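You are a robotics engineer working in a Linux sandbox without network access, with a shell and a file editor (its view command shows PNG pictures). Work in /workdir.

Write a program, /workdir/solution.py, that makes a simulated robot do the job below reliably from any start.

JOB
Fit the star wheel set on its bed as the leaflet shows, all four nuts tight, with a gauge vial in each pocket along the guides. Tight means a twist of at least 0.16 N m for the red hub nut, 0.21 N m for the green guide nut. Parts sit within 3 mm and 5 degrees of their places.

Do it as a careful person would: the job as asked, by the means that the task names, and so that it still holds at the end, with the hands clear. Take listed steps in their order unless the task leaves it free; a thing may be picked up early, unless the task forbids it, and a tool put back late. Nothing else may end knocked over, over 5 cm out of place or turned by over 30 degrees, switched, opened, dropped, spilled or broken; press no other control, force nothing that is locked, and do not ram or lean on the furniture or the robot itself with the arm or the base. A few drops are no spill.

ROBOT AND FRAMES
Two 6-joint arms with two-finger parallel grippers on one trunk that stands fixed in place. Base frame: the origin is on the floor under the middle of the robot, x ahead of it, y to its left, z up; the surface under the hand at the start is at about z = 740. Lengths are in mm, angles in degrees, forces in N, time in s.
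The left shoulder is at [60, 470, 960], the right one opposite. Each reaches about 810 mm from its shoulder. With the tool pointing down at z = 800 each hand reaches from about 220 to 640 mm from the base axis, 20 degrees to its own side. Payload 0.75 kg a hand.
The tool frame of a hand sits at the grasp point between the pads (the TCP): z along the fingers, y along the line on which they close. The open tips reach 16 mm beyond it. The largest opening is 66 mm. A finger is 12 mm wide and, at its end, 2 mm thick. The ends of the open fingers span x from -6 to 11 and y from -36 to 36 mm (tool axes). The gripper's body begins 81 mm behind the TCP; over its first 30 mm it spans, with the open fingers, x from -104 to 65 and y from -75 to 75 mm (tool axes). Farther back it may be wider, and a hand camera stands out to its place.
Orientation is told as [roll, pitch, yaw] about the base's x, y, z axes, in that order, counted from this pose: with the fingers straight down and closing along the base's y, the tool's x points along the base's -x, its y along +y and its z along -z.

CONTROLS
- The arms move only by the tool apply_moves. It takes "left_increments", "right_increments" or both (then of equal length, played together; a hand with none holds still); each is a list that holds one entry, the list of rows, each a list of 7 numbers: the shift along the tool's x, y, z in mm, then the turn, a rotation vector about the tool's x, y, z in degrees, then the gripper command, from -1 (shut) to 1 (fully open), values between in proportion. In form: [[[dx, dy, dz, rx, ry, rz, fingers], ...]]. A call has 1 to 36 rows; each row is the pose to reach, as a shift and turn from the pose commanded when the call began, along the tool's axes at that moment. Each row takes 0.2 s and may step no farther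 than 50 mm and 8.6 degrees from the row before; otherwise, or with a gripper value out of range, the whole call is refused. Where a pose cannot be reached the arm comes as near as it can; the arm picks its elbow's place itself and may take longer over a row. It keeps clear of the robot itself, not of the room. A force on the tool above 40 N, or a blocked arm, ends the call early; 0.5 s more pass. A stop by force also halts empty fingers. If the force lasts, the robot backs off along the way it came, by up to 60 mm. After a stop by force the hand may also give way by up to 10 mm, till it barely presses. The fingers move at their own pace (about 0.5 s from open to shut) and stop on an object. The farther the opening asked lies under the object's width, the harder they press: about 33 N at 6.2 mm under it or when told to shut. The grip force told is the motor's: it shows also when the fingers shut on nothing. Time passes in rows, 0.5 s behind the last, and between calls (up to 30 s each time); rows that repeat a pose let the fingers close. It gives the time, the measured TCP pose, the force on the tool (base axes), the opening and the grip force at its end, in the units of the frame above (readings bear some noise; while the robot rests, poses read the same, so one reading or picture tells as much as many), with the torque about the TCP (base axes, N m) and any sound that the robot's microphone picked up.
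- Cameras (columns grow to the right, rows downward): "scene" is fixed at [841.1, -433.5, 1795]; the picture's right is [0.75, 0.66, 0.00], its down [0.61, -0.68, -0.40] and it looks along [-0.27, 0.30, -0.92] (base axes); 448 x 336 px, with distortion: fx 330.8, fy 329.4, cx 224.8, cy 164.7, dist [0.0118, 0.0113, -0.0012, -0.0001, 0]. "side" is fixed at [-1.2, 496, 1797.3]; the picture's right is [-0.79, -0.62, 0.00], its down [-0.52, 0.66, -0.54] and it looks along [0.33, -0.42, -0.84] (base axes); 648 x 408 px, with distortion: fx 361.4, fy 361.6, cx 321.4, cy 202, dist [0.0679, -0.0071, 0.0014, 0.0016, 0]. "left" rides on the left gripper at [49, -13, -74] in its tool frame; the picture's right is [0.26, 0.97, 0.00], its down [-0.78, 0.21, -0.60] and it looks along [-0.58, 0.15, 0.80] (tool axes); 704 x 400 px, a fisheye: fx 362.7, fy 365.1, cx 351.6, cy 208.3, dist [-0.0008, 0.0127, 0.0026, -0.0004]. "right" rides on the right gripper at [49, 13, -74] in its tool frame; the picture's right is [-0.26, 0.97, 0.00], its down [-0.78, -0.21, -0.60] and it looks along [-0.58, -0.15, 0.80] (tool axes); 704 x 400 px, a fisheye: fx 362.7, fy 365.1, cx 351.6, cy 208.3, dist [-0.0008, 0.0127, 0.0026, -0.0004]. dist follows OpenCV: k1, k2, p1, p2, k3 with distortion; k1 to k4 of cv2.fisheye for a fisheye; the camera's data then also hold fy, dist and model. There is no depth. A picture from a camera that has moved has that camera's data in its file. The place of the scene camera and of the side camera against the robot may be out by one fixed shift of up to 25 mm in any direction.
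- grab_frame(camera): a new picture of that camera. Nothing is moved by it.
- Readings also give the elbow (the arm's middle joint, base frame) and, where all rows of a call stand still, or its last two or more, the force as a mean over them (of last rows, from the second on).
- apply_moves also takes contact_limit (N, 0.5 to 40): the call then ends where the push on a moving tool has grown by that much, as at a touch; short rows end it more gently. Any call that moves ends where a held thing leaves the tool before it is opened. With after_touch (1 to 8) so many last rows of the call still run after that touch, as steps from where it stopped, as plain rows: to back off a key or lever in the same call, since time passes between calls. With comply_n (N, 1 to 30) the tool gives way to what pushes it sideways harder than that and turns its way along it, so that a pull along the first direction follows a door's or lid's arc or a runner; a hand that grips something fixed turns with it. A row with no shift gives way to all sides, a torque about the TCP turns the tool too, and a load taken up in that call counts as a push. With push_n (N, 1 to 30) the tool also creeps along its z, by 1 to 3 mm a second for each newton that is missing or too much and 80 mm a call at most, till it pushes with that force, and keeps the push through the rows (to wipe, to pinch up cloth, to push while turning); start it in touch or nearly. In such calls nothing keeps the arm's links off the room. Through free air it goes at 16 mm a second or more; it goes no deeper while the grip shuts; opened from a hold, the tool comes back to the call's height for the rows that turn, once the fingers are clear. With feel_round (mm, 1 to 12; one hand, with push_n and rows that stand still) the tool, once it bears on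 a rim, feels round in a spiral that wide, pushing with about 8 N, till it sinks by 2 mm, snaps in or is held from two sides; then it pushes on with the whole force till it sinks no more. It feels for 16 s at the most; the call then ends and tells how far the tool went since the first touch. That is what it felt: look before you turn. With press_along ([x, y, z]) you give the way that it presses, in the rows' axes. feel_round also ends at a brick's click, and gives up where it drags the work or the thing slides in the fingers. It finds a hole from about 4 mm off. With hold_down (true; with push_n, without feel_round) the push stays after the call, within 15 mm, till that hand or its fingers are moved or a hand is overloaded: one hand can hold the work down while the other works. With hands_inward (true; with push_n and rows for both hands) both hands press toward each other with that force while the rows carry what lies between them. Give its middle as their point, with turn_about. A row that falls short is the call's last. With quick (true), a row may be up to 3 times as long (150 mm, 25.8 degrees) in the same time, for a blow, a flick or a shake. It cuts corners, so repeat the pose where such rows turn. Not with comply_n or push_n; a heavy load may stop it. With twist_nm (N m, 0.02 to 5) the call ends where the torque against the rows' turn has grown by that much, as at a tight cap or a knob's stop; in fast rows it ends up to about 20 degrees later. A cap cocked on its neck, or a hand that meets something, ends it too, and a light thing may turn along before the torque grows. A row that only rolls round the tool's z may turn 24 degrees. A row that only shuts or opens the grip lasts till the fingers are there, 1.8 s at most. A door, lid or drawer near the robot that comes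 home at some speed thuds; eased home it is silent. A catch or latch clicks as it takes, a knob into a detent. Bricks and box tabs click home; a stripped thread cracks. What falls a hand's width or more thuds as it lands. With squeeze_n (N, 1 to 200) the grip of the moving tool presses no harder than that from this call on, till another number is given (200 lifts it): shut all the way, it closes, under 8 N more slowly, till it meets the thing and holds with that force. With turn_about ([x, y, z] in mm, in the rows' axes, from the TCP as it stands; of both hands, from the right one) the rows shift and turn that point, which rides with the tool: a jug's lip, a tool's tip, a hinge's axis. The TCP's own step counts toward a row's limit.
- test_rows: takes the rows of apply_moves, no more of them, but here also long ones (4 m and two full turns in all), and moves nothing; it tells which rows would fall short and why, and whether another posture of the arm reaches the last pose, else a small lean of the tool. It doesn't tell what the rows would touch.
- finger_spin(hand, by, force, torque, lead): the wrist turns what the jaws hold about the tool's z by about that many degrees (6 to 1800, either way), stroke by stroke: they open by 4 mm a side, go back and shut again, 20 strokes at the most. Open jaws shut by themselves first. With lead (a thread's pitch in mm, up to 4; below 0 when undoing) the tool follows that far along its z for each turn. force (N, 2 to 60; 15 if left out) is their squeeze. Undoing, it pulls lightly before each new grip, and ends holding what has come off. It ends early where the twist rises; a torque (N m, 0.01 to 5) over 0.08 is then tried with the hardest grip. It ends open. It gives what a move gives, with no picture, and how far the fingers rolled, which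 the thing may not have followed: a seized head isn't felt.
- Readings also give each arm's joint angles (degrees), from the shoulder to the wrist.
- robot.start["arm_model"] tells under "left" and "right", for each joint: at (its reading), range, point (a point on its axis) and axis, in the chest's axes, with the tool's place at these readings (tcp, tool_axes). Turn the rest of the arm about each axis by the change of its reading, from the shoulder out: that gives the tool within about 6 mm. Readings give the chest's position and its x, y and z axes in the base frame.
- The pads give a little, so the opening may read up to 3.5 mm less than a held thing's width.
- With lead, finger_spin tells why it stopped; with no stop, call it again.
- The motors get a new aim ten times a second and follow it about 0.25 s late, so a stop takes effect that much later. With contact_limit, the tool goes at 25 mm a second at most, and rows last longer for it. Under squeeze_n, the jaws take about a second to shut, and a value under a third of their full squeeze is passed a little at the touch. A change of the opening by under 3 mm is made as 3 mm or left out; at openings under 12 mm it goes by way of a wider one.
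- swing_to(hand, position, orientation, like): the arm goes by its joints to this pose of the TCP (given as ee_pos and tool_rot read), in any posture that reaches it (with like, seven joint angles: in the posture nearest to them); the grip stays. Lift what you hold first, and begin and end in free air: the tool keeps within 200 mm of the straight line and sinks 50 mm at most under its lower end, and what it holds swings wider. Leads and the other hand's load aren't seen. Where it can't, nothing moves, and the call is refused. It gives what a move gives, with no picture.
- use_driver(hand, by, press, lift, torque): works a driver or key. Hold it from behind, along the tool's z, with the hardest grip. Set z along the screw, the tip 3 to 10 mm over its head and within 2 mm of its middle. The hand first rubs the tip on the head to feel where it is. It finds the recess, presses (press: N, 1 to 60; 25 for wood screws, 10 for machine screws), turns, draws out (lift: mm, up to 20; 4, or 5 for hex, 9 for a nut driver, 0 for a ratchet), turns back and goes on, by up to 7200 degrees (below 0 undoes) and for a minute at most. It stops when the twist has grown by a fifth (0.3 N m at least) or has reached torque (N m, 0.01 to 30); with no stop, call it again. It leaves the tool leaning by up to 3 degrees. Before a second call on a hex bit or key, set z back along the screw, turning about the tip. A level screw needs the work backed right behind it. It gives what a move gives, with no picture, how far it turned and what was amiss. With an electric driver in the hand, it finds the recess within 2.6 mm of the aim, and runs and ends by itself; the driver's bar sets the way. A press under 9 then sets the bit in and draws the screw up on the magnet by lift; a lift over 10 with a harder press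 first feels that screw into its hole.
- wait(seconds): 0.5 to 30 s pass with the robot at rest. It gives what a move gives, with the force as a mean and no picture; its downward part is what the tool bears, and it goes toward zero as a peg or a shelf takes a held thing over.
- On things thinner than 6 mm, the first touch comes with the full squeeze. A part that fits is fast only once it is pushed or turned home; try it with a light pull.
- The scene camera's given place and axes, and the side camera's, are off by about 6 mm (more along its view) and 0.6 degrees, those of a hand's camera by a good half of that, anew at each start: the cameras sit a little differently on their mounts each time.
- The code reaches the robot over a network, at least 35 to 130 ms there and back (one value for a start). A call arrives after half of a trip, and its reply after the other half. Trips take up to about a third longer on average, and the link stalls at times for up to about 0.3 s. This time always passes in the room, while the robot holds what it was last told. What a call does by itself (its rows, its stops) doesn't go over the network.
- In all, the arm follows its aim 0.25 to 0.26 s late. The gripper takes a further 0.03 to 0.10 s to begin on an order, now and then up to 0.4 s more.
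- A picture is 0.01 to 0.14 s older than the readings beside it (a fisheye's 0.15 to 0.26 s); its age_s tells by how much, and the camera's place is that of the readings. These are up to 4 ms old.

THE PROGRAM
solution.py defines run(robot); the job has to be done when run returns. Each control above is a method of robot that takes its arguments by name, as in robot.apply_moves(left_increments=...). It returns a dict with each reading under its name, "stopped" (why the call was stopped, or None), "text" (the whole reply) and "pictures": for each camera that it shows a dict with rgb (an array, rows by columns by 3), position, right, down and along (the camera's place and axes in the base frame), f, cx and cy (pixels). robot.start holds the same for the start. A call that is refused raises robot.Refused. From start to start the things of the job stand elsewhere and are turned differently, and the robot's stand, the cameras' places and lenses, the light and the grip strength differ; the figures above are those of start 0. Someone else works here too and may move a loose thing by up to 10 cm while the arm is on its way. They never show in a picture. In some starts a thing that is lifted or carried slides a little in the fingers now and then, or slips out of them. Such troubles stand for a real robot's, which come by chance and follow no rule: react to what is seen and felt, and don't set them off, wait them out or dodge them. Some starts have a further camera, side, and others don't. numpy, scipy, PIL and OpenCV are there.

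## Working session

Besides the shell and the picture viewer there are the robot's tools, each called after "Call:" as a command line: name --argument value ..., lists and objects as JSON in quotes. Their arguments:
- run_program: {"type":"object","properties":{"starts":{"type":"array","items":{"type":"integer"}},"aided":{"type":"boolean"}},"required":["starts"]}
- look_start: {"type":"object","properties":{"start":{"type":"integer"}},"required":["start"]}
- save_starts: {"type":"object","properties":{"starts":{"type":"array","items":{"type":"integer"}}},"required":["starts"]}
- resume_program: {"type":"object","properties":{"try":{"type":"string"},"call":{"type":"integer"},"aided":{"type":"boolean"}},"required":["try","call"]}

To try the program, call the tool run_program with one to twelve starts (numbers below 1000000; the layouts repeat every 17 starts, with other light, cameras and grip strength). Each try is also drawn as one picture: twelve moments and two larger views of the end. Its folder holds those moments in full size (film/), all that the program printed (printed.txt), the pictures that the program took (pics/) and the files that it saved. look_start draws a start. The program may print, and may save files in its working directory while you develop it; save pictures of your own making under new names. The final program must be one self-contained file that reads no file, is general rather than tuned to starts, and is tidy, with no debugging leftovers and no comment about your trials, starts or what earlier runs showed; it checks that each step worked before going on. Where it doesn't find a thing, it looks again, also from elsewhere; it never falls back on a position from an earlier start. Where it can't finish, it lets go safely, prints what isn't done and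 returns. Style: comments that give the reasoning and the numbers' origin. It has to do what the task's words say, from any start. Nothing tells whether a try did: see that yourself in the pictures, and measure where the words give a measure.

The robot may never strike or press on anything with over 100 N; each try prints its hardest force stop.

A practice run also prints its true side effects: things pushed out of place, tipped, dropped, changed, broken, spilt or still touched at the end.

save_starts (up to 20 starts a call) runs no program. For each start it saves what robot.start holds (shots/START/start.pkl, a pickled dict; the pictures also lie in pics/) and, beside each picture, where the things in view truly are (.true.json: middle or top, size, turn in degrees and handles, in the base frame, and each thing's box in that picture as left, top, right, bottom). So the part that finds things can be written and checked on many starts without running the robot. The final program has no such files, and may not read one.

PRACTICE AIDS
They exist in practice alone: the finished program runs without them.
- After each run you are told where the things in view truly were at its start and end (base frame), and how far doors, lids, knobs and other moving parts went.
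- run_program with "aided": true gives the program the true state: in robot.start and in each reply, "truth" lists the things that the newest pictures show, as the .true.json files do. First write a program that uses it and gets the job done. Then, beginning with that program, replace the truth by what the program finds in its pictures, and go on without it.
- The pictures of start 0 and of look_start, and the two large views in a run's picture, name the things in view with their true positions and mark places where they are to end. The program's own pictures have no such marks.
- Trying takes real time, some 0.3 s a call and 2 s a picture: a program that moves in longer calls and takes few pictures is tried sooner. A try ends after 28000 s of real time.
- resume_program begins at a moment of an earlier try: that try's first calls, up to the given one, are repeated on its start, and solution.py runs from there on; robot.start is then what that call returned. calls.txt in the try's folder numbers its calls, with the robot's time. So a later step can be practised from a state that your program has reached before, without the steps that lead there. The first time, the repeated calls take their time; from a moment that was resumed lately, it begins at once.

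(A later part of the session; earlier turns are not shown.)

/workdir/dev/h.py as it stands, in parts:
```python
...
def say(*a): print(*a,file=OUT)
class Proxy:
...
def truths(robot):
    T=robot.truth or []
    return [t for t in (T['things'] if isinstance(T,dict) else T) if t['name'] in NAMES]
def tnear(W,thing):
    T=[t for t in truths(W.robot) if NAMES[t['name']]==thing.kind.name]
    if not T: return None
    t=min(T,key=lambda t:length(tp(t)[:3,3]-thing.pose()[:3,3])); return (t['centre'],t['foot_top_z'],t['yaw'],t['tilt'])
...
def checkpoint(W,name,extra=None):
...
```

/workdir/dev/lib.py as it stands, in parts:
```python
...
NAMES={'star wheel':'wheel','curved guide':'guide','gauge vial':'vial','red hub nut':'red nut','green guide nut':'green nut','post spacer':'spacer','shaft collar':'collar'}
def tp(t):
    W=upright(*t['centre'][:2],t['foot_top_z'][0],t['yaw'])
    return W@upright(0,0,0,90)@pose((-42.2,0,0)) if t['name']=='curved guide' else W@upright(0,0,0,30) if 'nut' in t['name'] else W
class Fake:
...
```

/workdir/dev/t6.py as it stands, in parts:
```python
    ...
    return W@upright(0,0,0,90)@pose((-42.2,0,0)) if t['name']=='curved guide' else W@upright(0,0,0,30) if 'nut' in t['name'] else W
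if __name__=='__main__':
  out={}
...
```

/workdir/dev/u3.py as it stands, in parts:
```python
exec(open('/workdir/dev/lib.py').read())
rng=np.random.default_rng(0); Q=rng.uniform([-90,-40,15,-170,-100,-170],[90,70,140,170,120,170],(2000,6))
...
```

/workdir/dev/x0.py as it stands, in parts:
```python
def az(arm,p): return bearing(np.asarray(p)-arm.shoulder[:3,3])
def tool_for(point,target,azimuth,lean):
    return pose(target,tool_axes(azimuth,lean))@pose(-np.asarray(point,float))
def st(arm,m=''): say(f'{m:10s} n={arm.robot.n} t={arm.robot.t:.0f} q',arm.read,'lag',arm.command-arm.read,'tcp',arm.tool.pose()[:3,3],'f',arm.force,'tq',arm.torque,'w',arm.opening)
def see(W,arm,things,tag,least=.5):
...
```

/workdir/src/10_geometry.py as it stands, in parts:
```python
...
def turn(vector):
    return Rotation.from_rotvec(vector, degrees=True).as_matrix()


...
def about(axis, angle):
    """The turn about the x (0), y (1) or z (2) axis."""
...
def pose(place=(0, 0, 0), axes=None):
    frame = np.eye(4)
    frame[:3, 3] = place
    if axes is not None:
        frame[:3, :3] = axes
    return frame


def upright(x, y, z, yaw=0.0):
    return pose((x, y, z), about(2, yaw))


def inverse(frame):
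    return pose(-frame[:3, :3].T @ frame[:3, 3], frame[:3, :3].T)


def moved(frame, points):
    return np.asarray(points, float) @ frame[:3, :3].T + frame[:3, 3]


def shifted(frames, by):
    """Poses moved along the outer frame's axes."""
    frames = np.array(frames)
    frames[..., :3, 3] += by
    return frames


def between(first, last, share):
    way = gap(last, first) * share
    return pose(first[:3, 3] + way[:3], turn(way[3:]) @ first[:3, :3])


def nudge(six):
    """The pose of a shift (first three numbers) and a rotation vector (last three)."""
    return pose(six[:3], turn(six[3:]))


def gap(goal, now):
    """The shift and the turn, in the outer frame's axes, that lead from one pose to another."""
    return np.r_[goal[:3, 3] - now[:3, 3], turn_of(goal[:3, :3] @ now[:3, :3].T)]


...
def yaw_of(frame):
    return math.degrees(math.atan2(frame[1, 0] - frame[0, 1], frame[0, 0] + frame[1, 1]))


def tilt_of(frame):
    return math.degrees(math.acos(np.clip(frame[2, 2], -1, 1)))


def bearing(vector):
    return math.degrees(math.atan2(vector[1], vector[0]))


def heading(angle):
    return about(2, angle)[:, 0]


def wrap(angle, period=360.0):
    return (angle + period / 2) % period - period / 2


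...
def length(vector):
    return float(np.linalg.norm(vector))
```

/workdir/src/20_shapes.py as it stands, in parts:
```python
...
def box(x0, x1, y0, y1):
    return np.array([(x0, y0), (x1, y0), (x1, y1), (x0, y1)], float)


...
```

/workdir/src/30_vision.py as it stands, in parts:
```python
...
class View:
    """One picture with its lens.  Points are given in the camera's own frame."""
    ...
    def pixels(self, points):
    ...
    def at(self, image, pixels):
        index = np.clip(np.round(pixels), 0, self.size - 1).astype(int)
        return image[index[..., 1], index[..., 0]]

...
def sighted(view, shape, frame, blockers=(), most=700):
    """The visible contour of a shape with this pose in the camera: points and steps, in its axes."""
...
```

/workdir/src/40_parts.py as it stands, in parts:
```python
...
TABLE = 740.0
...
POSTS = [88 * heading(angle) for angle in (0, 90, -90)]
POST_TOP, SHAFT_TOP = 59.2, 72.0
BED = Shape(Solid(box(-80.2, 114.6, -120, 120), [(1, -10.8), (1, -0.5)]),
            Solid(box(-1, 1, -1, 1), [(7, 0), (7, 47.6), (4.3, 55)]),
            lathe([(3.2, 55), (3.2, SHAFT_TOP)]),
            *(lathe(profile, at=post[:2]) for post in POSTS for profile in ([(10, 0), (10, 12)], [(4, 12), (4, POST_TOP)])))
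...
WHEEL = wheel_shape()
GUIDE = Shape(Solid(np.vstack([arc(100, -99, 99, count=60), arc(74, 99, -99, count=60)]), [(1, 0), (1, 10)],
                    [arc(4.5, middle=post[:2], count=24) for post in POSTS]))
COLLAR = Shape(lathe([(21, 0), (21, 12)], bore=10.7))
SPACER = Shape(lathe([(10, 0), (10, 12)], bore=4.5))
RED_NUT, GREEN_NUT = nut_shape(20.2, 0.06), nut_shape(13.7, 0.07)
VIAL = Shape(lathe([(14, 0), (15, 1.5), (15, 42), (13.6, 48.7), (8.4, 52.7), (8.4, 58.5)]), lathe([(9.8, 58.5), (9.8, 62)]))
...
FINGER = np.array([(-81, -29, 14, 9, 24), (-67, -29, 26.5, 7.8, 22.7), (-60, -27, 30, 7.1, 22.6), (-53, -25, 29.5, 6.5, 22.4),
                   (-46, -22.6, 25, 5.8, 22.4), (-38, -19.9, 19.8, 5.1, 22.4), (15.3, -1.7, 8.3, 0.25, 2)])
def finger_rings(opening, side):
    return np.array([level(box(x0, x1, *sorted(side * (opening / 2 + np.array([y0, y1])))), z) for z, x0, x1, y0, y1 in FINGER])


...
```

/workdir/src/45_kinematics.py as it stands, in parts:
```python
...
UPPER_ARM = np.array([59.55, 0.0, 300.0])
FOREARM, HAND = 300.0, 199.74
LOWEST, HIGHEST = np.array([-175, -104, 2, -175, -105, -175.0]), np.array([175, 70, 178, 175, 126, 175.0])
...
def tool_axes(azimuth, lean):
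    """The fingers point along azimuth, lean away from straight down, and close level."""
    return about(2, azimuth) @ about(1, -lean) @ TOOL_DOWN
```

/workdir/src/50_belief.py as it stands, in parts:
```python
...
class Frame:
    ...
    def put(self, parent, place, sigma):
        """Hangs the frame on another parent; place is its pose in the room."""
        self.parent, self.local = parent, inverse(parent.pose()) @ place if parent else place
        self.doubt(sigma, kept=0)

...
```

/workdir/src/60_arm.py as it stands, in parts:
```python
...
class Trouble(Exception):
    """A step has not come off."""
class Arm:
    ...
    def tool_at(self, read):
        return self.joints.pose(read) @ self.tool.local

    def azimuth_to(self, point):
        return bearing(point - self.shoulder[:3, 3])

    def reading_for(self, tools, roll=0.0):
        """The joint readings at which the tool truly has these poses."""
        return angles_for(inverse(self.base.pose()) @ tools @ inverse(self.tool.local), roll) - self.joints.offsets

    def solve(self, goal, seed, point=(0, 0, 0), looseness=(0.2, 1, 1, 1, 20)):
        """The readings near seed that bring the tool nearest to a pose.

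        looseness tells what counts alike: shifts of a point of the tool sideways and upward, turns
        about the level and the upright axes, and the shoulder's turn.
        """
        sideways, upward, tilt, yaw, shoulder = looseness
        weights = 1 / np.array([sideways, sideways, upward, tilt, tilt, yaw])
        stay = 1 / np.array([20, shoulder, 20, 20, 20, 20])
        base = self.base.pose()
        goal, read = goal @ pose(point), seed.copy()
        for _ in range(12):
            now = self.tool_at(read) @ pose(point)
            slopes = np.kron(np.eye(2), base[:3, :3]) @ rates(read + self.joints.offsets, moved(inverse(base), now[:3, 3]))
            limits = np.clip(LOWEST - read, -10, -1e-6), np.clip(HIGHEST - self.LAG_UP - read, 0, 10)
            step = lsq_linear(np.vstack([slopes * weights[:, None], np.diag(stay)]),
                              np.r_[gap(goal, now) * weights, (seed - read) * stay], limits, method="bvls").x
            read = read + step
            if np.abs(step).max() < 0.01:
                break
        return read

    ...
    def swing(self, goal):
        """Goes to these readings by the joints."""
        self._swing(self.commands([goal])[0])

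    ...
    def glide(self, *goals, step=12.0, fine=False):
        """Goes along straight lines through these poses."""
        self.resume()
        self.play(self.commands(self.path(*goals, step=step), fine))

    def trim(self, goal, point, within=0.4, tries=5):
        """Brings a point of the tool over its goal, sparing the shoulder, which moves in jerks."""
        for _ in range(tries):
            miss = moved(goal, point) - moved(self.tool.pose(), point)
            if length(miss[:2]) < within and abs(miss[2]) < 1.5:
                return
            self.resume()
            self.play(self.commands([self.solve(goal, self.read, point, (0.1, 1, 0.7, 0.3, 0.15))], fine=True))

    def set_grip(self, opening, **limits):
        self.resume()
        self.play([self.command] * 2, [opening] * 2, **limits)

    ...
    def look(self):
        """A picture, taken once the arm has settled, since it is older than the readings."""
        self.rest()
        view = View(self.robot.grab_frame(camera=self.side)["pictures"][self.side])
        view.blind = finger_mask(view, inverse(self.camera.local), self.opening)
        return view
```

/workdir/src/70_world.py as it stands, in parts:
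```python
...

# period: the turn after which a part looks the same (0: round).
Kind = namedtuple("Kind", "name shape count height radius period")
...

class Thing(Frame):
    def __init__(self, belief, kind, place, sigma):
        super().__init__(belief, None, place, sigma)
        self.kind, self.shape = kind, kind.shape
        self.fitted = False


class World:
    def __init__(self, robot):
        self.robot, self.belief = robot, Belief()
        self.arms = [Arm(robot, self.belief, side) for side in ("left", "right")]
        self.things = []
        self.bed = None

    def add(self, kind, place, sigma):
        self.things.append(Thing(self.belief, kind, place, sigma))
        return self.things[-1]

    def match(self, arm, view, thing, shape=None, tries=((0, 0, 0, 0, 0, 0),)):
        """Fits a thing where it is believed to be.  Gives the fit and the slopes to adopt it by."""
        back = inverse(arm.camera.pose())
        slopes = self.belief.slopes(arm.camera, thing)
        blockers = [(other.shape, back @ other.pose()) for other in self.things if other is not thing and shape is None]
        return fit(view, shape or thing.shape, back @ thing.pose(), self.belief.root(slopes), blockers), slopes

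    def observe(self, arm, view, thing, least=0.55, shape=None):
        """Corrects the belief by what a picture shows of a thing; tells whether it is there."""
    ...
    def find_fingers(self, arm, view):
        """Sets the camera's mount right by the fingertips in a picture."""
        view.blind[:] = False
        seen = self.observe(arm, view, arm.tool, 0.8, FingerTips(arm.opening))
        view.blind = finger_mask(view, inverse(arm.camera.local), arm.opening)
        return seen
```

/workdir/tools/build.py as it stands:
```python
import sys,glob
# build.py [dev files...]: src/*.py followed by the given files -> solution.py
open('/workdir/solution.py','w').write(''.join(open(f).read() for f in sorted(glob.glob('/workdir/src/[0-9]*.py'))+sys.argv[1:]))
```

```bash
cd /workdir && python - <<'E'
p='src/60_arm.py'; s=open(p).read()
s=s.replace('''    def solve(self, goal, seed, point=(0, 0, 0), looseness=(0.2, 1, 1, 1, 20)):
        """The readings near seed that bring the tool nearest to a pose.

        looseness tells what counts alike: shifts of a point of the tool sideways and upward, turns
        about the level and the upright axes, and the shoulder's turn.
        """
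        sideways, upward, tilt, yaw, shoulder = looseness
        weights = 1 / np.array([sideways, sideways, upward, tilt, tilt, yaw])
        stay = 1 / np.array([20, shoulder, 20, 20, 20, 20])
        base = self.base.pose()
''','''    def solve(self, goal, seed, point=(0, 0, 0), sideways=0.2, upward=1.0, lean=1.0, swivel=1.0, shoulder=20.0):
        """The readings near seed that bring the tool nearest to a pose.

        The numbers tell which misses count alike: a point of the tool lying sideways or upward of
        its goal, the tool's lean, its other turns, and the shoulder's turn from the seed.
        """
        weights = np.kron(np.eye(2), about(2, -azimuth_of(goal))) / np.array([[sideways, sideways, upward, swivel, lean, swivel]]).T
        stay = 1 / np.array([20, shoulder, 20, 20, 20, 20])
        base = self.base.pose()
''')
s=s.replace('''            step = lsq_linear(np.vstack([slopes * weights[:, None], np.diag(stay)]),
                              np.r_[gap(goal, now) * weights, (seed - read) * stay], limits, method="bvls").x''','''            step = lsq_linear(np.vstack([weights @ slopes, np.diag(stay)]),
                              np.r_[weights @ gap(goal, now), (seed - read) * stay], limits, method="bvls").x''')
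s=s.replace("self.solve(goal, self.read, point, (0.1, 1, 0.7, 0.3, 0.15))","self.solve(goal, self.read, point, sideways=0.1, lean=0.7, swivel=0.3, shoulder=0.15)")
open(p,'w').write(s)
p='src/45_kinematics.py'; s=open(p).read()
s=s.rstrip('\n')+'''


def azimuth_of(tool):
    return wrap(bearing(tool[:3, 1]) - 90)


def tool_for(point, target, azimuth, lean):
    """The pose that puts a point of the tool on a target."""
    return pose(target, tool_axes(azimuth, lean)) @ pose(np.negative(point))
'''
open(p,'w').write(s)
s=open('dev/x0.py').read()
s=s.replace('''def tool_for(point,target,azimuth,lean):
    return pose(target,tool_axes(azimuth,lean))@pose(-np.asarray(point,float))
''','')
open('dev/x0.py','w').write(s)
p='src/70_world.py'; s=open(p).read()
a=s.index('# period:'); b=s.index('class Thing')
s=s[:a]+'''# period: the turn after which a part looks the same (0: round).  The fingers take it where it is
# width wide, with their pads at the height grip and their tips no lower than floor.
Kind = namedtuple("Kind", "name shape count height radius period width grip floor")
KINDS = {kind.name: kind for kind in (
    Kind("bed", BED, 1, SHAFT_TOP, 166, 360, 0, 0, 0),
    Kind("guide", GUIDE, 2, 10, 100, 360, 26, 0, 1.8),
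    Kind("wheel", WHEEL, 2, 22, 64, 90, 44, 0, 12.3),
    Kind("vial", VIAL, 4, 62, 15, 0, 19.6, 58, 52.5),
    Kind("red nut", RED_NUT, 1, 26, 21.5, 60, 37, 18, 0),
    Kind("green nut", GREEN_NUT, 3, 26, 14.7, 60, 25, 20, 0),
    Kind("spacer", SPACER, 3, 12, 10, 0, 20, 10.5, 2.3),
    Kind("collar", COLLAR, 1, 12, 21, 0, 42, 0, 2.3))}


'''+s[b:]
open(p,'w').write(s)
E
cat > src/75_room.py <<'E'


# ---------------------------------------------------------------------------------------------
# Whether an arm has the reach, and its hand the room, for a pose.
# ---------------------------------------------------------------------------------------------

def strain(read):
    """What speaks against these joint readings: about 1 is awkward, infinite is out of reach."""
    _, shoulder, elbow, forearm, bend, roll = np.moveaxis(read, -1, 0)
    out = UPPER_ARM[0] * np.cos(np.radians(shoulder)) + UPPER_ARM[2] * np.sin(np.radians(shoulder)) + FOREARM * np.sin(np.radians(shoulder + elbow))
    # The arm is straight at an elbow of 11 degrees and the wrist at a bend of 0: neither steers
    # well there.  Nearer than 230 mm to the waist's axis the hand comes close to the arm's foot.
    possible = ((shoulder < HIGHEST[1] - Arm.LAG_UP[1]) & (elbow > 15) & (np.abs(bend) > 4) & (bend > -98) & (bend < 118)
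                & (np.abs(forearm) < 160) & (np.abs(roll) < 160) & (out > 230))
    cost = (np.clip((shoulder - 62) / 6, 0, None) ** 2 + np.clip((30 - elbow) / 12, 0, None) ** 2
            + np.clip((20 - np.abs(bend)) / 12, 0, None) ** 2 + (forearm / 110) ** 2 + (roll / 150) ** 2)
    return np.where(possible, cost, np.inf)


def crust(low, high, spacing):
    """Points on the faces of a box."""
    lines = [np.linspace(a, b, math.ceil((b - a) / spacing) + 1) for a, b in zip(low, high)]
    points = np.stack(np.meshgrid(*lines), -1).reshape(-1, 3)
    return points[((points == low) | (points == high)).any(1)]


def hand_cloud(arm, opening):
    """Points on the hand, in the tool's frame, and how far each is to keep from other things."""
    fingers = []
    for side in (-1, 1):
        rings = finger_rings(opening, side)
        for first, last in zip(rings, rings[1:]):
            for ring in np.linspace(last, first, math.ceil((last[0, 2] - first[0, 2]) / 4), endpoint=False):
                fingers += [np.linspace(a, b, math.ceil(length(b - a) / 4), endpoint=False) for a, b in zip(ring, np.roll(ring, 1, 0))]
    fingers = np.vstack(fingers)
    camera = moved(arm.camera.local, crust((-8, -8, -15), (8, 8, 0), 4))
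    body = np.vstack([crust((-35, -75, -115), (32, 75, -81), 8), crust((-104, -25, -130), (-35, 25, -81), 12),
                      crust((-33, -35, -230), (33, 35, -115), 12)])
    # The tips are steered by sight to a millimetre; the rest is known less well.
    return (np.vstack([fingers, camera, body]),
            np.r_[np.interp(fingers[:, 2], (-60, 5), (2.5, 0.8)), np.full(len(camera), 2.5), np.full(len(body), 4.0)])


class Clutter:
    """What stands in the way: the table, the leaflet behind the bed, and the things given."""

    FAR = 30.0  # greater distances are of no interest

    def __init__(self, bed, things):
        self.to_bed = inverse(bed.pose())
        self.things = [(thing.kind, inverse(thing.pose())) for thing in things]

    def distance(self, points, more=()):
        """How far each point is from the nearest obstacle; more holds further kinds and poses."""
        x, y, z = moved(self.to_bed, points).T
        distance = np.minimum(points[:, 2] - TABLE, np.max([175 - x, np.abs(y) - 235, z - 330], 0))
        for kind, back in self.things + [(kind, inverse(place)) for kind, place in more]:
            local = moved(back, points)
            near = (local[:, 2] < kind.height + self.FAR) & (np.hypot(local[:, 0], local[:, 1]) < kind.radius + self.FAR)
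            if near.any():
                distance[near] = np.minimum(distance[near], kind.shape.distance(local[near]))
        return distance

    def crowding(self, cloud, tools, more=()):
        """What speaks against the hand at these poses: 0 with room to spare, infinite without."""
        points, margins = cloud
        room = np.inf
        for tool in tools:
            placed = moved(tool, points)
            low = placed[:, 2] < TABLE + 105  # the tallest thing is the red nut on the shaft
            if low.any():
                room = min(room, (self.distance(placed[low], more) / margins[low]).min())
            if room < 1:
                return np.inf
        return 1.5 * max(0.0, 2.5 - room) ** 2
E
cat > src/80_plans.py <<'E'


# ---------------------------------------------------------------------------------------------
# Planning how a part gets to its seat.  The bed lies at the end of both arms' reach, where the
# hand has to lean far, and a part keeps the lean it was taken with.  So it may have to be put
# down on the way, to be taken anew or by the other hand.
# ---------------------------------------------------------------------------------------------

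# place: in the bed's frame.  The part is threaded on at the height entry above it, and may be let
# go from the height loose down.  It may go on askew by the angles in tilts.
Seat = namedtuple("Seat", "name kind place entry loose tilts")

LEANS = (8, 18, 26, 32, 38, 44, 50, 54, 58, 62, 66)
# Points of the pads to put on a part's middle.  Those at the very tips give reach, at a price.
PADS = (((3.3, 0, 10), 0.0), ((1, 0, 13.5), 1.5), ((0, 0, 15), 3.0), ((0, 0, 17), 7.0))
PAD = np.array(PADS[0][0])
GAPE = 13.0  # how much wider than a part the fingers open
CLEAR = TABLE + 105  # parts are carried with their undersides above this


def grasps(kind):
    """The tool's poses in a part's frame, and their prices."""
    if kind.name == "guide":
        # Taken across its width, it hangs the worse the farther from its middle that is.
        bites = [(87 * heading(angle), angle + side, 4 * heading(angle)[1] ** 2)
                 for size in range(20, 80, 8) for angle in (size, -size) for side in (90, -90)]
    else:
        phases = {"wheel": range(0, 90, 15), "red nut": [30], "green nut": [30]}.get(kind.name, [0])
        bites = [(0 * Z, phase, 0) for phase in phases]
    tools, prices = [], []
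    for lean in LEANS:
        for pad, price in PADS if lean >= 50 and kind.width < 26 else PADS[:1]:
            lowest_corner = tool_axes(0, lean)[2] @ (np.array([FINGER[-1, 2], 0, FINGER[-1, 0]]) - pad)
            for spot, phase, more in bites:
                tools.append(tool_for(pad, spot + max(kind.grip, kind.floor - lowest_corner) * Z, phase, lean))
                prices.append(price + more + (lean / 70) ** 2)
    return np.array(tools), np.array(prices)


def drawn_back(tools, by, up):
    return shifted(tools @ pose(-by * Z), up * Z)


def close_by(tools):
    return drawn_back(tools, 20, 8)


def afar(tools):
    """Where the hand looks at what it is to take: the camera sees little below the fingers' line."""
    return drawn_back(tools, 65, 14)


class Station:
    """A place to take or leave a part, with the cost for each arm, grasp and way it may lie."""

    def __init__(self, route, place, ways, prices=0.0):
        self.route, self.place, self.ways = route, place, ways
        places = place @ ways
        tools = places @ route.tools[:, None]
        over = shifted(tools, (CLEAR - places[:, 2, 3, None]) * Z)
        costs = []
        for arm in route.arms:
            read = arm.reading_for(tools)
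            cost = strain(read)
            for other in (arm.reading_for(poses, read[..., 3]) for poses in (over, afar(tools))):
                cost = np.where(other[..., 4] * read[..., 4] > 0, np.maximum(cost, strain(other)), np.inf)
            costs.append(cost + prices)
        self.costs = np.array(costs).reshape(-1, len(ways))  # a row for each arm and grasp: a hold
        self.checked = np.zeros(self.costs.shape, bool)

    def best(self, hold):
        """The arm, the grasp and the way the part lies that suit a hold best."""
        arm, grasp = divmod(hold, len(self.route.tools))
        return self.route.arms[arm], self.route.tools[grasp], self.ways[self.costs[hold].argmin()]

    def check(self, hold):
        """Adds the crowding to a hold's best way, which is slow; tells if that changed nothing."""
        way = self.costs[hold].argmin()
        if self.checked[hold, way]:
            return True
        arm, grasp, turned = self.best(hold)
        place = self.place @ turned
        tool = place @ grasp
        over = shifted(tool, (CLEAR - place[2, 3]) * Z)
        tools = [tool, close_by(tool), afar(tool), drawn_back(tool, 42, 11), between(tool, over, 0.2), between(afar(tool), over, 0.3)]
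        crowding = self.route.clutter.crowding(self.route.clouds[arm], tools, [(self.route.part.kind, place)])
        self.costs[hold, way] += crowding
        self.checked[hold, way] = True
        return crowding == 0


def turnings(period, step):
    """The turns that leave a part looking the same."""
    return np.array([upright(0, 0, 0, angle) for angle in np.arange(0, 360, period or step)])


class Route:
    """The cheapest way to a seat for a part that lies on the table or is held."""

    RELAY = 7.0  # the price of putting a part down once more

    def __init__(self, world, part, seat):
        self.world, self.part, self.arms = world, part, world.arms
        self.clutter = world.clutter(part)
        self.clouds = {arm: hand_cloud(arm, part.kind.width + GAPE) for arm in self.arms}
        self.tools, prices = grasps(part.kind)
        holders = [arm.held is part for arm in self.arms]
        if any(holders):
            self.tools, prices = np.r_[self.tools, [inverse(part.local)]], np.r_[prices, np.inf]
            self.origin = None
            self.in_hand = np.where(np.outer(holders, np.isinf(prices)), 0, np.inf).ravel()
        else:
            self.origin = Station(self, part.pose(), turnings(part.kind.period, 6))
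        self.prices = np.tile(prices, len(self.arms))
        self.goal = self.seat_station(seat)
        self.cost, self.hold, self.target = self.search([])
        if self.cost > self.RELAY:
            self.cost, self.hold, self.target = self.search(self.relay_stations())

    def seat_station(self, seat):
        kind = seat.kind
        turns = turnings(0 if "nut" in kind.name else kind.period, 3)
        heights = np.linspace(0, seat.loose, 1 + math.ceil(seat.loose / 5))
        ways, prices = [], []
        for tilt in seat.tilts:
            # It tilts about the fingers' closing line, and that is the same for all its grasps.
            askew = pose(axes=turn(-tilt * heading(azimuth_of(self.tools[-1]) + 90)))
            for height in heights:
                ways += list(pose(height * Z) @ turns @ askew)
                prices += [0.12 * height + 0.3 * tilt] * len(turns)
        return Station(self, self.world.bed.pose() @ seat.place, np.array(ways), np.array(prices))

    def relay_stations(self):
        """Free places on the table, among the spots where the set was found lying."""
        kind, stations = self.part.kind, []
        outline = kind.shape.edges[::12, :3] * (1, 1, 0) + 5 * Z
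        yaws = np.arange(0, kind.period or 1, 30)
        for x, y in self.world.spots(70 if len(yaws) > 2 else 45):
            for yaw in yaws:
                place = upright(x, y, TABLE, yaw)
                points = moved(place, outline)
                if self.world.on_table(points) and self.clutter.distance(points, table=False).min() > 18:
                    stations.append(Station(self, place, turnings(kind.period, 15)))
        return stations

    def search(self, relays):
        """The cost, the first hold and the first station of the best route by up to two relays."""
        table = np.array([station.costs.min(1) for station in relays]).reshape(-1, len(self.prices))
        while True:
            # onward[k][hold]: what is left to pay with that hold and k relays.
            onward, steps = [self.goal.costs.min(1)], []
            for _ in range(2 if relays else 0):
                retaken = table + self.prices + onward[-1]
                left = table + retaken.min(1)[:, None] + self.RELAY
                steps.append((left, retaken))
                onward.append(left.min(0))
            totals = np.array(onward) + (self.origin.costs.min(1) + self.prices if self.origin else self.in_hand)
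            count, first = np.unravel_index(totals.argmin(), totals.shape)
            if np.isinf(totals.min()):
                return np.inf, None, None
            hold, stops, visited = first, [(self.origin, first)] if self.origin else [], []
            for left, retaken in steps[:count][::-1]:
                visited.append(left[:, hold].argmin())
                stops.append((relays[visited[-1]], hold))
                hold = retaken[visited[-1]].argmin()
                stops.append((relays[visited[-1]], hold))
            if all([station.check(hold) for station, hold in stops + [(self.goal, hold)]]):
                return totals.min(), first, relays[visited[0]] if visited else self.goal
            for k in visited:
                table[k] = relays[k].costs.min(1)
E
python - <<'E'
p='/workdir/src/75_room.py'; s=open(p).read()
s=s.replace('''    def distance(self, points, more=()):
        """How far each point is from the nearest obstacle; more holds further kinds and poses."""
        x, y, z = moved(self.to_bed, points).T
        distance = np.minimum(points[:, 2] - TABLE, np.max([175 - x, np.abs(y) - 235, z - 330], 0))
''','''    def distance(self, points, more=(), table=True):
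        """How far each point is from the nearest obstacle; more holds further kinds and poses."""
        x, y, z = moved(self.to_bed, points).T
        distance = np.max([175 - x, np.abs(y) - 235, z - 330], 0)
        if table:
            distance = np.minimum(distance, points[:, 2] - TABLE)
''')
open(p,'w').write(s)
p='/workdir/src/70_world.py'; s=open(p).read()
s=s.replace('''        self.bed = None

''','''        self.bed = None
        self.area = None  # the outline of where the set was found: there is table for sure

''')
s=s.replace('''    def match(self, arm, view, thing, shape=None, tries=((0, 0, 0, 0, 0, 0),)):''','''    def clutter(self, but=None):
        return Clutter(self.bed, [thing for thing in self.things if thing is not but])

    def mark_area(self):
        points = np.vstack([moved(thing.pose(), thing.shape.edges[:, :3]) for thing in self.things])
        self.area = cv2.convexHull(points[:, :2].astype(np.float32))

    def on_table(self, points):
        return all(cv2.pointPolygonTest(self.area, point, False) >= 0 for point in points[:, :2].tolist())

    def spots(self, spacing):
        (x0, y0), (x1, y1) = self.area[:, 0].min(0), self.area[:, 0].max(0)
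        return [(x, y) for x in np.arange(x0 + 20, x1, spacing) for y in np.arange(y0 + 20, y1, spacing)]

    def match(self, arm, view, thing, shape=None):''')
open(p,'w').write(s)
E
cat > src/85_seats.py <<'E'


def seats():
    """The leaflet's steps, each a list of seats; within a step the farthest comes first."""
    def seat(name, kind, at, z, top, loose=0, tilts=(0,)):
        return Seat(name, KINDS[kind], pose((*at[:2], z)), top - z, loose, tilts)

    hub, posts = 0 * Z, list(zip(("middle", "left", "right"), POSTS))
    return [
        seat("the collar", "collar", hub, 0, SHAFT_TOP, 10),
        seat("the lower guide", "guide", hub, 12, POST_TOP, 10),
        seat("the lower wheel", "wheel", hub, 12, SHAFT_TOP, 10),
        *(seat(f"the {name} spacer", "spacer", at, 22, POST_TOP, 33, (0, 4, 8)) for name, at in posts),
        seat("the upper guide", "guide", hub, 34, POST_TOP, 10),
        seat("the upper wheel", "wheel", hub, 34, SHAFT_TOP, 5),
        *(seat(f"the {name} green nut", "green nut", at, 52.3, POST_TOP, 3, (0, 4)) for name, at in posts),
        seat("the red nut", "red nut", hub, 64, SHAFT_TOP),
        *(seat(f"the vial at {angle} degrees", "vial", 58 * heading(angle), 0, 44, 17) for angle in (22.5, -22.5, 67.5, -67.5))]
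E
cat > dev/u4.py <<'E'
exec(open('/workdir/dev/lib.py').read())
def world(n,seed=0):
    W=World(Fake(n)); hub=564.5 if n%17 in (3,5,14) else 614.5
    W.bed=W.add(KINDS['bed'],upright(hub,30,750,0),(1,1,.3,.05,.05,.3)); seen={}
    for f in glob.glob(f'/workdir/shots/{n}/pics/*.true.json'):
        for t in json.load(open(f))['things']:
            if t['name'] in NAMES: seen[tuple(t['centre'])]=t
    for t in seen.values(): W.add(KINDS[NAMES[t['name']]],tp(t),(1.5,1.5,.3,.1,.1,2))
    rng=np.random.default_rng(seed)
    if seed:
        for a in W.arms: a.joints.offsets=rng.normal(0,1,6)*(1.1,.5,.6,3.2,2,3.5); a.base.local=a.base.local@nudge(rng.normal(0,1,6)*(3,3,2,.3,.3,.1))
    W.mark_area(); return W
def desc(st,hold):
    arm,g,way=st.best(hold); T=st.place@way@g
    return f"{arm.side[0]} ({st.place[0,3]:.0f},{st.place[1,3]:.0f}) L{180-tilt_of(T):.0f} a{wrap(azimuth_of(T)-arm.azimuth_to(T[:3,3])):.0f} h{way[2,3]:.0f} t{tilt_of(way):.0f} c{st.costs[hold].min():.1f} q{np.round(arm.reading_for(T)[1:5]).astype(int).tolist()}"
def dry(n,seed=0,verbose=True):
    W=world(n,seed); legs=0; t0=time.time(); bad=[]
    for seat in seats():
        for k in range(4):
            t=time.time(); R=min((Route(W,p,seat) for p in W.things if p.kind is seat.kind and not p.fitted),key=lambda r:r.cost); p=R.part
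            if np.isinf(R.cost): bad.append(seat.name); break
            legs+=1
            if verbose: print(f'{seat.name[4:]:18s} {R.cost:.1f} p{R.prices[R.hold]:.1f}',desc(R.origin,R.hold),'->',desc(R.target,R.hold),'%.1fs'%(time.time()-t))
            if R.target is R.goal: break
            p.put(None,R.target.place,np.ones(6))
        else: bad.append(seat.name+' loop')
        z=-7.5 if 'nut' in seat.name else 0
        p.put(W.bed,W.bed.pose()@seat.place@pose((0,0,z)),np.ones(6)); p.fitted=True
    print(n,seed,'legs',legs,'bad',bad,'%.0fs'%(time.time()-t0),flush=True)
if __name__=='__main__':
    for a in sys.argv[2:]: dry(int(a.split(':')[0]),int((a+':0').split(':')[1]),sys.argv[1]=='v')
E
python dev/u4.py v 0
```

```text
collar             0.8 p0.3 l (287,-154) L38 a2 h0 t0 c0.0 q[57, 65, 4, 20] -> l (614,30) L38 a-1 h0 t0 c0.5 q[66, 43, -1, 33] 0.0s
lower guide        4.5 p4.0 l (648,344) L32 a-40 h0 t0 c0.5 q[64, 47, -31, 50] -> l (614,30) L32 a18 h0 t0 c0.1 q[61, 48, 17, 41] 0.7s
lower wheel        2.9 p0.7 r (649,-406) L58 a-21 h0 t0 c0.6 q[47, 98, 54, -31] -> r (614,30) L58 a-12 h0 t0 c1.6 q[68, 45, -55, 16] 0.0s
middle spacer      18.4 p0.0 r (556,-228) L8 a1 h0 t0 c0.0 q[49, 71, 0, 52] -> r (331,0) L8 a-0 h0 t0 c0.0 q[48, 74, 0, 50] 2.9s
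middle spacer      11.4 p3.7 l (331,0) L58 a0 h0 t0 c0.0 q[42, 115, 0, -36] -> l (702,30) L62 a-5 h33 t4 c7.7 q[70, 37, -26, 12] 2.6s
left spacer        7.2 p0.0 r (429,-203) L8 a-2 h0 t0 c0.0 q[35, 101, 0, 36] -> r (331,0) L8 a-0 h0 t0 c0.0 q[48, 74, 0, 50] 1.3s
left spacer        0.1 p0.1 l (331,0) L26 a0 h0 t0 c0.0 q[40, 94, 0, 20] -> l (614,118) L26 a-1 h0 t0 c0.0 q[57, 52, 0, 45] 0.9s
right spacer       1.3 p0.2 r (333,-308) L32 a-101 h0 t0 c1.1 q[30, 119, -36, 53] -> r (614,-58) L32 a-1 h0 t0 c0.0 q[63, 43, -1, 42] 0.3s
upper guide        3.9 p2.3 l (374,438) L44 a-36 h0 t0 c1.0 q[28, 140, 67, -38] -> l (614,30) L44 a-14 h0 t0 c0.5 q[66, 40, -23, 34] 0.0s
upper wheel        2.4 p0.6 r (683,-195) L54 a26 h0 t0 c1.1 q[60, 65, 78, 28] -> r (614,30) L54 a-12 h0 t0 c0.8 q[67, 42, -35, 22] 0.0s
middle green nut   4.9 p2.3 l (503,301) L62 a-5 h0 t0 c0.0 q[39, 131, 9, -52] -> l (702,30) L62 a-5 h3 t0 c2.6 q[70, 35, -23, 14] 0.2s
left green nut     0.4 p0.1 l (465,196) L26 a9 h0 t0 c0.3 q[32, 108, 19, 15] -> l (614,118) L26 a-1 h0 t0 c0.0 q[54, 51, 0, 49] 0.1s
right green nut    2.5 p0.7 l (407,260) L58 a-39 h0 t0 c0.7 q[36, 131, 69, -53] -> l (614,-58) L58 a-4 h0 t0 c1.2 q[68, 37, -16, 18] 0.0s
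red nut            1.3 p0.5 r (516,-287) L50 a-20 h0 t0 c0.6 q[36, 120, 47, -31] -> r (614,30) L50 a-0 h0 t0 c0.1 q[64, 39, 0, 27] 0.0s
vial at 22.5 degrees 2.1 p0.5 l (460,-133) L50 a-10 h0 t0 c0.3 q[61, 52, -28, 20] -> l (668,52) L50 a-14 h8 t0 c1.3 q[64, 42, -28, 28] 1.4s
vial at -22.5 degrees 4.1 p0.7 l (427,144) L58 a-0 h0 t0 c0.1 q[30, 128, 1, -36] -> l (668,8) L58 a10 h17 t0 c3.3 q[68, 36, 32, 21] 1.3s
vial at 67.5 degrees 0.2 p0.2 l (404,-92) L32 a3 h0 t0 c0.0 q[52, 60, 3, 35] -> l (637,84) L32 a1 h0 t0 c0.0 q[62, 40, 1, 46] 0.1s
vial at -67.5 degrees 1.1 p0.4 r (460,27) L44 a-17 h0 t0 c0.4 q[46, 79, -50, 20] -> r (637,-24) L44 a10 h0 t0 c0.3 q[65, 38, 16, 34] 0.1s
0 0 legs 18 bad [] 12s
```

```bash
cd /workdir && (OMP_NUM_THREADS=1 python dev/u4.py q $(for n in $(seq 0 16); do echo $n:$((n+1)); done) > view/dry.txt 2>&1 &) ; cat > src/90_handling.py <<'E'


# ---------------------------------------------------------------------------------------------
# Taking a part, carrying it and leaving it.
# ---------------------------------------------------------------------------------------------

RESTING = np.array([1.5, 1.5, 0.3, 0.1, 0.1, 3.0])  # how unsure a part is that was left on the table
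SEATED = np.array([0.4, 0.4, 0.4, 0.3, 0.3, 0.5])  # the holes have half a millimetre of play


def unsure(kind, sigma):
    """A round part's turn about its axis can't be seen, and so isn't doubted."""
    return np.array(sigma) * [1, 1, 1, 1, 1, 1 if kind.period else 0.01]


def over(tool, place):
    """The pose straight above, at which a part that has this place is clear of everything."""
    return shifted(tool, (CLEAR - place[2, 3]) * Z)


class Handling:
    def __init__(self, world):
        self.world = world

    def travel(self, arm, tool, roll=0.0):
        """Swings to a pose, as much higher as it takes to pass over everything."""
        world, first, last = self.world, arm.read, arm.reading_for(tool, roll)
        if np.isnan(last).any():
            raise Trouble(f"a place is too far for the {arm.side} arm")
        points = hand_cloud(arm, arm.opening)[0][::3]
        if arm.held:
            points = np.vstack([points, moved(arm.held.local, arm.held.shape.edges[::10, :3])])
        clutter = world.clutter(arm.held)
        for raised in np.outer((0, 4, 8, 14, 22), np.eye(6)[1]):
            rooms = [clutter.distance(moved(arm.tool_at(read - raised), points)).min() for read in np.linspace(first, last, 25)]
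            if min(rooms) > 20:
                break
        for read in (first - raised, last - raised, last) if raised.any() else (last,):
            arm.swing(read)

    def park(self, arm):
        """Takes a hand up and back on its own side, out of the other's way."""
        tool = pose(arm.shoulder[:3, 3] + (280, 0, 20), tool_axes(0, 10))
        if length(arm.tool.pose()[:3, 3] - tool[:3, 3]) > 60:
            self.travel(arm, tool)

    def go_over(self, arm, tool, place):
        for other in self.world.arms:
            if other is not arm:
                self.park(other)
        self.travel(arm, over(tool, place), arm.reading_for(tool)[3])

    def see(self, arm, *things):
        """Takes a picture and corrects the belief by these things; gives those that it shows."""
        view = arm.look()
        return [thing for thing in things if self.world.observe(arm, view, thing)]

    def stack(self):
        return [self.world.bed] + [thing for thing in self.world.things if thing.fitted]

    def see_held(self, arm, *things, slip=1.0):
        """Looks at some things and at the held part, which may have slid by about slip mm."""
        part, view = arm.held, arm.look()
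        if abs(arm.opening - part.kind.width) > 5:
            raise Trouble(f"the {part.kind.name} is not in the fingers")
        for thing in things:
            self.world.observe(arm, view, thing)
        grasp = inverse(part.local)
        pivot = upright(*moved(grasp, PAD), azimuth_of(grasp))
        for size in (slip, 4.0):
            # The pads leave it free to slide between them and to tip about the closing line.
            part.doubt(unsure(part.kind, size * np.array([1, 0.1, 1, 0.3, 2, 0.5])), pivot=pivot)
            if self.world.observe(arm, view, part):
                return
        raise Trouble(f"the {part.kind.name} does not lie in the fingers as it should")

    def take(self, route):
        part, kind = route.part, route.part.kind
        arm, grasp, way = route.origin.best(route.hold)

        def goal():
            return part.pose() @ way @ grasp

        self.go_over(arm, goal(), part.pose())
        arm.set_grip(kind.width + GAPE)
        for approach, doubt in ((afar, 2.0), (close_by, 0.3)):
            arm.glide(approach(goal()), step=20)
            part.doubt(unsure(kind, doubt * np.array([1, 1, 0, 0, 0, 1])))
            if not self.see(arm, part):
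                raise Trouble(f"the {kind.name} is not where it was")
        arm.glide(shifted(goal(), 3 * Z), step=6)
        arm.glide(goal(), fine=True)
        arm.trim(goal(), PAD, within=0.7)
        arm.set_grip(0, squeeze_n=200)
        # Closing, the fingers push the part to their middle.
        place = part.pose()
        aside = moved(inverse(arm.tool.pose()), goal()[:3, 3])[1]
        part.put(arm.tool, shifted(place, -aside * arm.tool.pose()[:3, 1]), unsure(kind, (0.3, 0.3, 0.3, 0.3, 0.3, 2)))
        arm.held = part
        arm.glide(over(arm.tool.pose(), place))
        self.see_held(arm, slip=1.5)

    def let_go(self, arm, parent, place, sigma):
        """Opens the hand and draws it back to where it sees the part."""
        part = arm.held
        arm.set_grip(part.kind.width + GAPE)
        arm.held = None
        part.put(parent, place, unsure(part.kind, sigma))
        arm.glide(close_by(arm.tool.pose()), afar(arm.tool.pose()), step=8)

    def rise(self, arm):
        """Takes the empty hand up until it is clear of everything."""
        tool = arm.tool.pose()
        arm.glide(shifted(tool, max(0.0, CLEAR + 25 - tool[2, 3]) * Z), step=25)

    def put_down(self, route):
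        arm, grasp, way = route.target.best(route.hold)
        part, place = arm.held, route.target.place @ way
        self.go_over(arm, place @ grasp, place)
        self.see_held(arm)
        arm.glide(shifted(place @ inverse(part.local), 12 * Z), step=15)
        # The table's height is known to 2 mm or so, and the arm gives as much to 4 N.
        arm.glide(shifted(place @ inverse(part.local), -2.5 * Z), step=3, fine=True)
        self.let_go(arm, None, upright(*part.pose()[:2, 3], TABLE, yaw_of(part.pose())), RESTING)
        seen = self.see(arm, part)
        self.rise(arm)
        if not seen:
            raise Trouble(f"the {part.kind.name} did not stay where it was put down")

    def thread_on(self, route, seat):
        """Lowers the held part on to its seat, and lets go of it."""
        arm, grasp, way = route.goal.best(route.hold)
        bed, part, release = self.world.bed, arm.held, way[2, 3]

        def goal(height):
            return bed.pose() @ seat.place @ shifted(way, (height - release) * Z) @ inverse(part.local)

        def height_now():
            return (inverse(bed.pose() @ seat.place) @ part.pose())[2, 3]

        self.go_over(arm, goal(release), bed.pose() @ seat.place @ way)
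        self.see_held(arm, *self.stack())
        # Each attempt begins just above the place where the last one stuck.
        mouth = seat.entry
        for _ in range(10):
            arm.glide(goal(mouth + 9))
            self.see_held(arm, *self.stack(), slip=0.3)
            arm.glide(goal(mouth + 3), fine=True)
            arm.trim(goal(mouth + 3), part.local[:3, 3])
            arm.glide(goal(mouth - 8), step=1.5, fine=True)
            if height_now() < mouth - 3.5 and mouth - 8 > release:
                arm.glide(goal(release - 2), step=4, fine=True)
            if height_now() < release + 2.5 and height_now() < mouth - 3.5:
                break
            mouth = min(seat.entry, height_now())
        else:
            raise Trouble(f"{seat.name} does not go on")
        self.see_held(arm, *self.stack(), slip=0.5)
        yaw = yaw_of(inverse(bed.pose()) @ part.pose())
        yaw -= wrap(yaw, part.kind.period) if part.kind.name in ("guide", "wheel") else 0
        self.let_go(arm, bed, bed.pose() @ seat.place @ upright(0, 0, 0, yaw), SEATED * (1, 1, 1, 1, 1, 4))
        part.fitted = True
        seen = self.see(arm, *self.stack())
        self.rise(arm)
        if part not in seen:
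            raise Trouble(f"{seat.name} is not seen on its seat")
E
cat > dev/spy.py <<'E'

# ---- logging wrappers
def _wrap(cls,name,before=None,after=None):
    f=getattr(cls,name)
    def g(s,*a,**k):
        if before: before(s,*a,**k)
        r=f(s,*a,**k)
        if after: after(s,r,*a,**k)
        return r
    setattr(cls,name,g)
G={'W':None,'view':None,'log':[],'seat':None}
def desc(st,hold):
    arm,g,way=st.best(hold); T=st.place@way@g
    return f"{arm.side[0]} ({st.place[0,3]:.0f},{st.place[1,3]:.0f}) L{180-tilt_of(T):.0f} a{wrap(azimuth_of(T)-arm.azimuth_to(T[:3,3])):.0f} h{way[2,3]:.0f} t{tilt_of(way):.0f} c{st.costs[hold].min():.1f} q{np.round(arm.reading_for(T)[1:5]).astype(int).tolist()}"
def r1(v): return '['+' '.join('%.1f'%x for x in np.ravel(v))+']'
def flush():
    if G['view']:
        arm,v,n=G['view']; say(f'   look {n}',' | '.join(G['log'])); G['log']=[]; G['view']=None
        G['snap'](arm,v,n)
def _snap(arm,view,n,sc=1.25):
    W=G['W']; im=cv2.resize(view.rgb[...,::-1],None,fx=sc,fy=sc,interpolation=cv2.INTER_CUBIC).copy(); back=inverse(G['cam'])
    th=[(s,back@f) for s,f in G['poses']]
    for k,(s,f) in enumerate(th):
        if length(f[:3,3])>330: continue
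        p,_=sighted(view,s,f,[t for j,t in enumerate(th) if j!=k and length(t[1][:3,3]-f[:3,3])<200],200)
        if len(p):
            for u,v in view.pixels(moved(f,p))[::2]: cv2.circle(im,(int(((u+.5)*sc-.5)*16),int(((v+.5)*sc-.5)*16)),10,(255,0,255),-1,cv2.LINE_AA,4)
    cv2.imwrite(f's{n:04d}.jpg',im[::-1,::-1],[cv2.IMWRITE_JPEG_QUALITY,85])
G['snap']=_snap
def _keep(arm): G['cam']=arm.camera.pose(); G['poses']=[(t.shape,t.pose()) for t in G['W'].things]
def _looked(s,v): G['view']=(s,v,s.robot.n); _keep(s)
_wrap(Arm,'look',lambda s:flush(),_looked)
_match=World.match
def match(s,arm,view,thing,shape=None):
    f,sl=_match(s,arm,view,thing,shape); nm=thing.kind.name.replace(' nut','N') if hasattr(thing,'kind') else 'fingers'
    if f is not None:
        d=gap(inverse(inverse(arm.camera.pose())@thing.pose())@f.pose,pose())
        G['log'].append(f'{nm}{"*" if thing is arm.held else ""} {f.share:.2f} n{f.seen} x{f.state@f.state:.0f}'+(' '+r1(d) if not getattr(thing,'fitted',0) or np.abs(d).max()>1 else ''))
    elif not getattr(thing,'fitted',0): G['log'].append(nm+' none')
    return f,sl
World.match=match
_wrap(World,'observe',None,lambda s,r,arm,*a,**k:_keep(arm))
def rel(arm):
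    W=G['W']; p=arm.held; seat=G['seat']
    if p is None or seat is None: return ''
    T=inverse(W.bed.pose()@seat.place)@p.pose()
    if length(T[:2,3])>30: return ''
    a=azimuth_of(arm.tool.pose())-yaw_of(W.bed.pose()); R=about(2,-a)
    return f'rel {r1(R@T[:3,3])} tilt {r1((R@T[:3,2])[:2]*57.3)}'+(f' yaw {wrap(yaw_of(T),p.kind.period):.1f}' if p.kind.name in('guide','wheel') else '')
def _played(s,r,*a,**k):
    x=rel(s)
    if x: say(f'     n{s.robot.n}',x,'lag %.2f'%(s.command-s.read)[1],'q1 %.1f'%s.read[1],'f',r1(s.force),'w',s.opening)
_wrap(Arm,'play',lambda *a,**k:flush(),_played)
_wrap(Arm,'_swing',lambda *a,**k:flush())
def _take(s,route): flush(); say(f'TAKE n{s.world.robot.n} t{s.world.robot.t:.0f} {route.part.kind.name} cost {route.cost:.1f} p{route.prices[route.hold]:.1f}',desc(route.origin,route.hold),'->',desc(route.target,route.hold))
def _taken(s,r,route):
    flush(); arm,grasp,way=route.origin.best(route.hold); p=route.part; A=inverse(p.local); B=way@grasp; R=about(2,-azimuth_of(B))
    say('  hold err',r1(R@(moved(A,PAD)-moved(B,PAD))),r1(R@gap(A,B)[3:]),'w',arm.opening,'truth',tnear(s.world,p))
_wrap(Handling,'take',_take,_taken)
_wrap(Handling,'put_down',lambda s,route:say(f'PUT n{s.world.robot.n} t{s.world.robot.t:.0f}',desc(route.target,route.hold)))
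def _thread(s,route,seat): G['seat']=seat; say(f'THREAD n{s.world.robot.n} t{s.world.robot.t:.0f} {seat.name} entry {seat.entry:.1f}',desc(route.goal,route.hold))
def _threaded(s,r,route,seat): flush(); G['seat']=None; say('  DONE',seat.name,tnear(s.world,route.part))
_wrap(Handling,'thread_on',_thread,_threaded)
E
cat > dev/y1.py <<'E'

def setup(robot):
    P=Proxy(robot); W=G['W']=World(P); H=Handling(W)
    hub=564.5 if max(t['centre'][0] for t in truths(P) if 'guide'==NAMES[t['name']])<678 else 614.5
    W.bed=W.add(KINDS['bed'],upright(hub,30,750,0),(1,1,.3,.05,.05,.3))
    for arm in W.arms: W.find_fingers(arm,View(robot.start['pictures'][arm.side]))
    T={tuple(t['centre']):t for t in truths(P)}
    for arm in W.arms: H.park(arm)
    for c in ('scene',): P.grab_frame(camera=c); T.update({tuple(t['centre']):t for t in truths(P)})
    for t in T.values(): W.add(KINDS[NAMES[t['name']]],tp(t),unsure(KINDS[NAMES[t['name']]],(1.5,1.5,.3,.1,.1,2)))
    W.mark_area(); say('things',len(W.things),hub)
    for arm in W.arms:
        c=W.bed.pose()[:3,3]
        for da,lean,d in ((0,35,170),(-25,40,150),(25,30,150),(0,45,120)):
            H.travel(arm,tool_for((10,0,d),c+(-20,0,20),az(arm,c)+da,lean)); H.see(arm,W.bed)
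        flush(); say(arm.joints.offsets); H.park(arm)
    return W,H
def fill(W,H,seat):
    for k in range(4):
        route=min((Route(W,p,seat) for p in W.things if p.kind is seat.kind and not p.fitted),key=lambda r:r.cost); part=route.part
        H.take(route); route=Route(W,part,seat)
        if route.target is route.goal: H.thread_on(route,seat); return part
        H.put_down(route)
def work(W,H,first,last):
    for k in range(first,last):
        try: fill(W,H,seats()[k])
        except Trouble as e: flush(); say('TROUBLE',e); print('TROUBLE',k,e); return
        checkpoint(W,f's{k+1}')
E
cat > dev/y2.py <<'E'
@guarded
def run(robot):
    W,H=setup(robot); checkpoint(W,'s0'); work(W,H,0,8)
E
python tools/build.py dev/h.py dev/x0.py dev/spy.py dev/y1.py dev/y2.py; sleep 100; cat view/dry.txt
```

```text
0 1 legs 18 bad [] 13s
1 2 legs 18 bad [] 14s
2 3 legs 16 bad ['the middle spacer'] 10s
3 4 legs 18 bad [] 8s
4 5 legs 17 bad [] 10s
5 6 legs 16 bad [] 5s
6 7 legs 18 bad [] 9s
7 8 legs 17 bad ['the middle spacer'] 10s
8 9 legs 18 bad [] 16s
```

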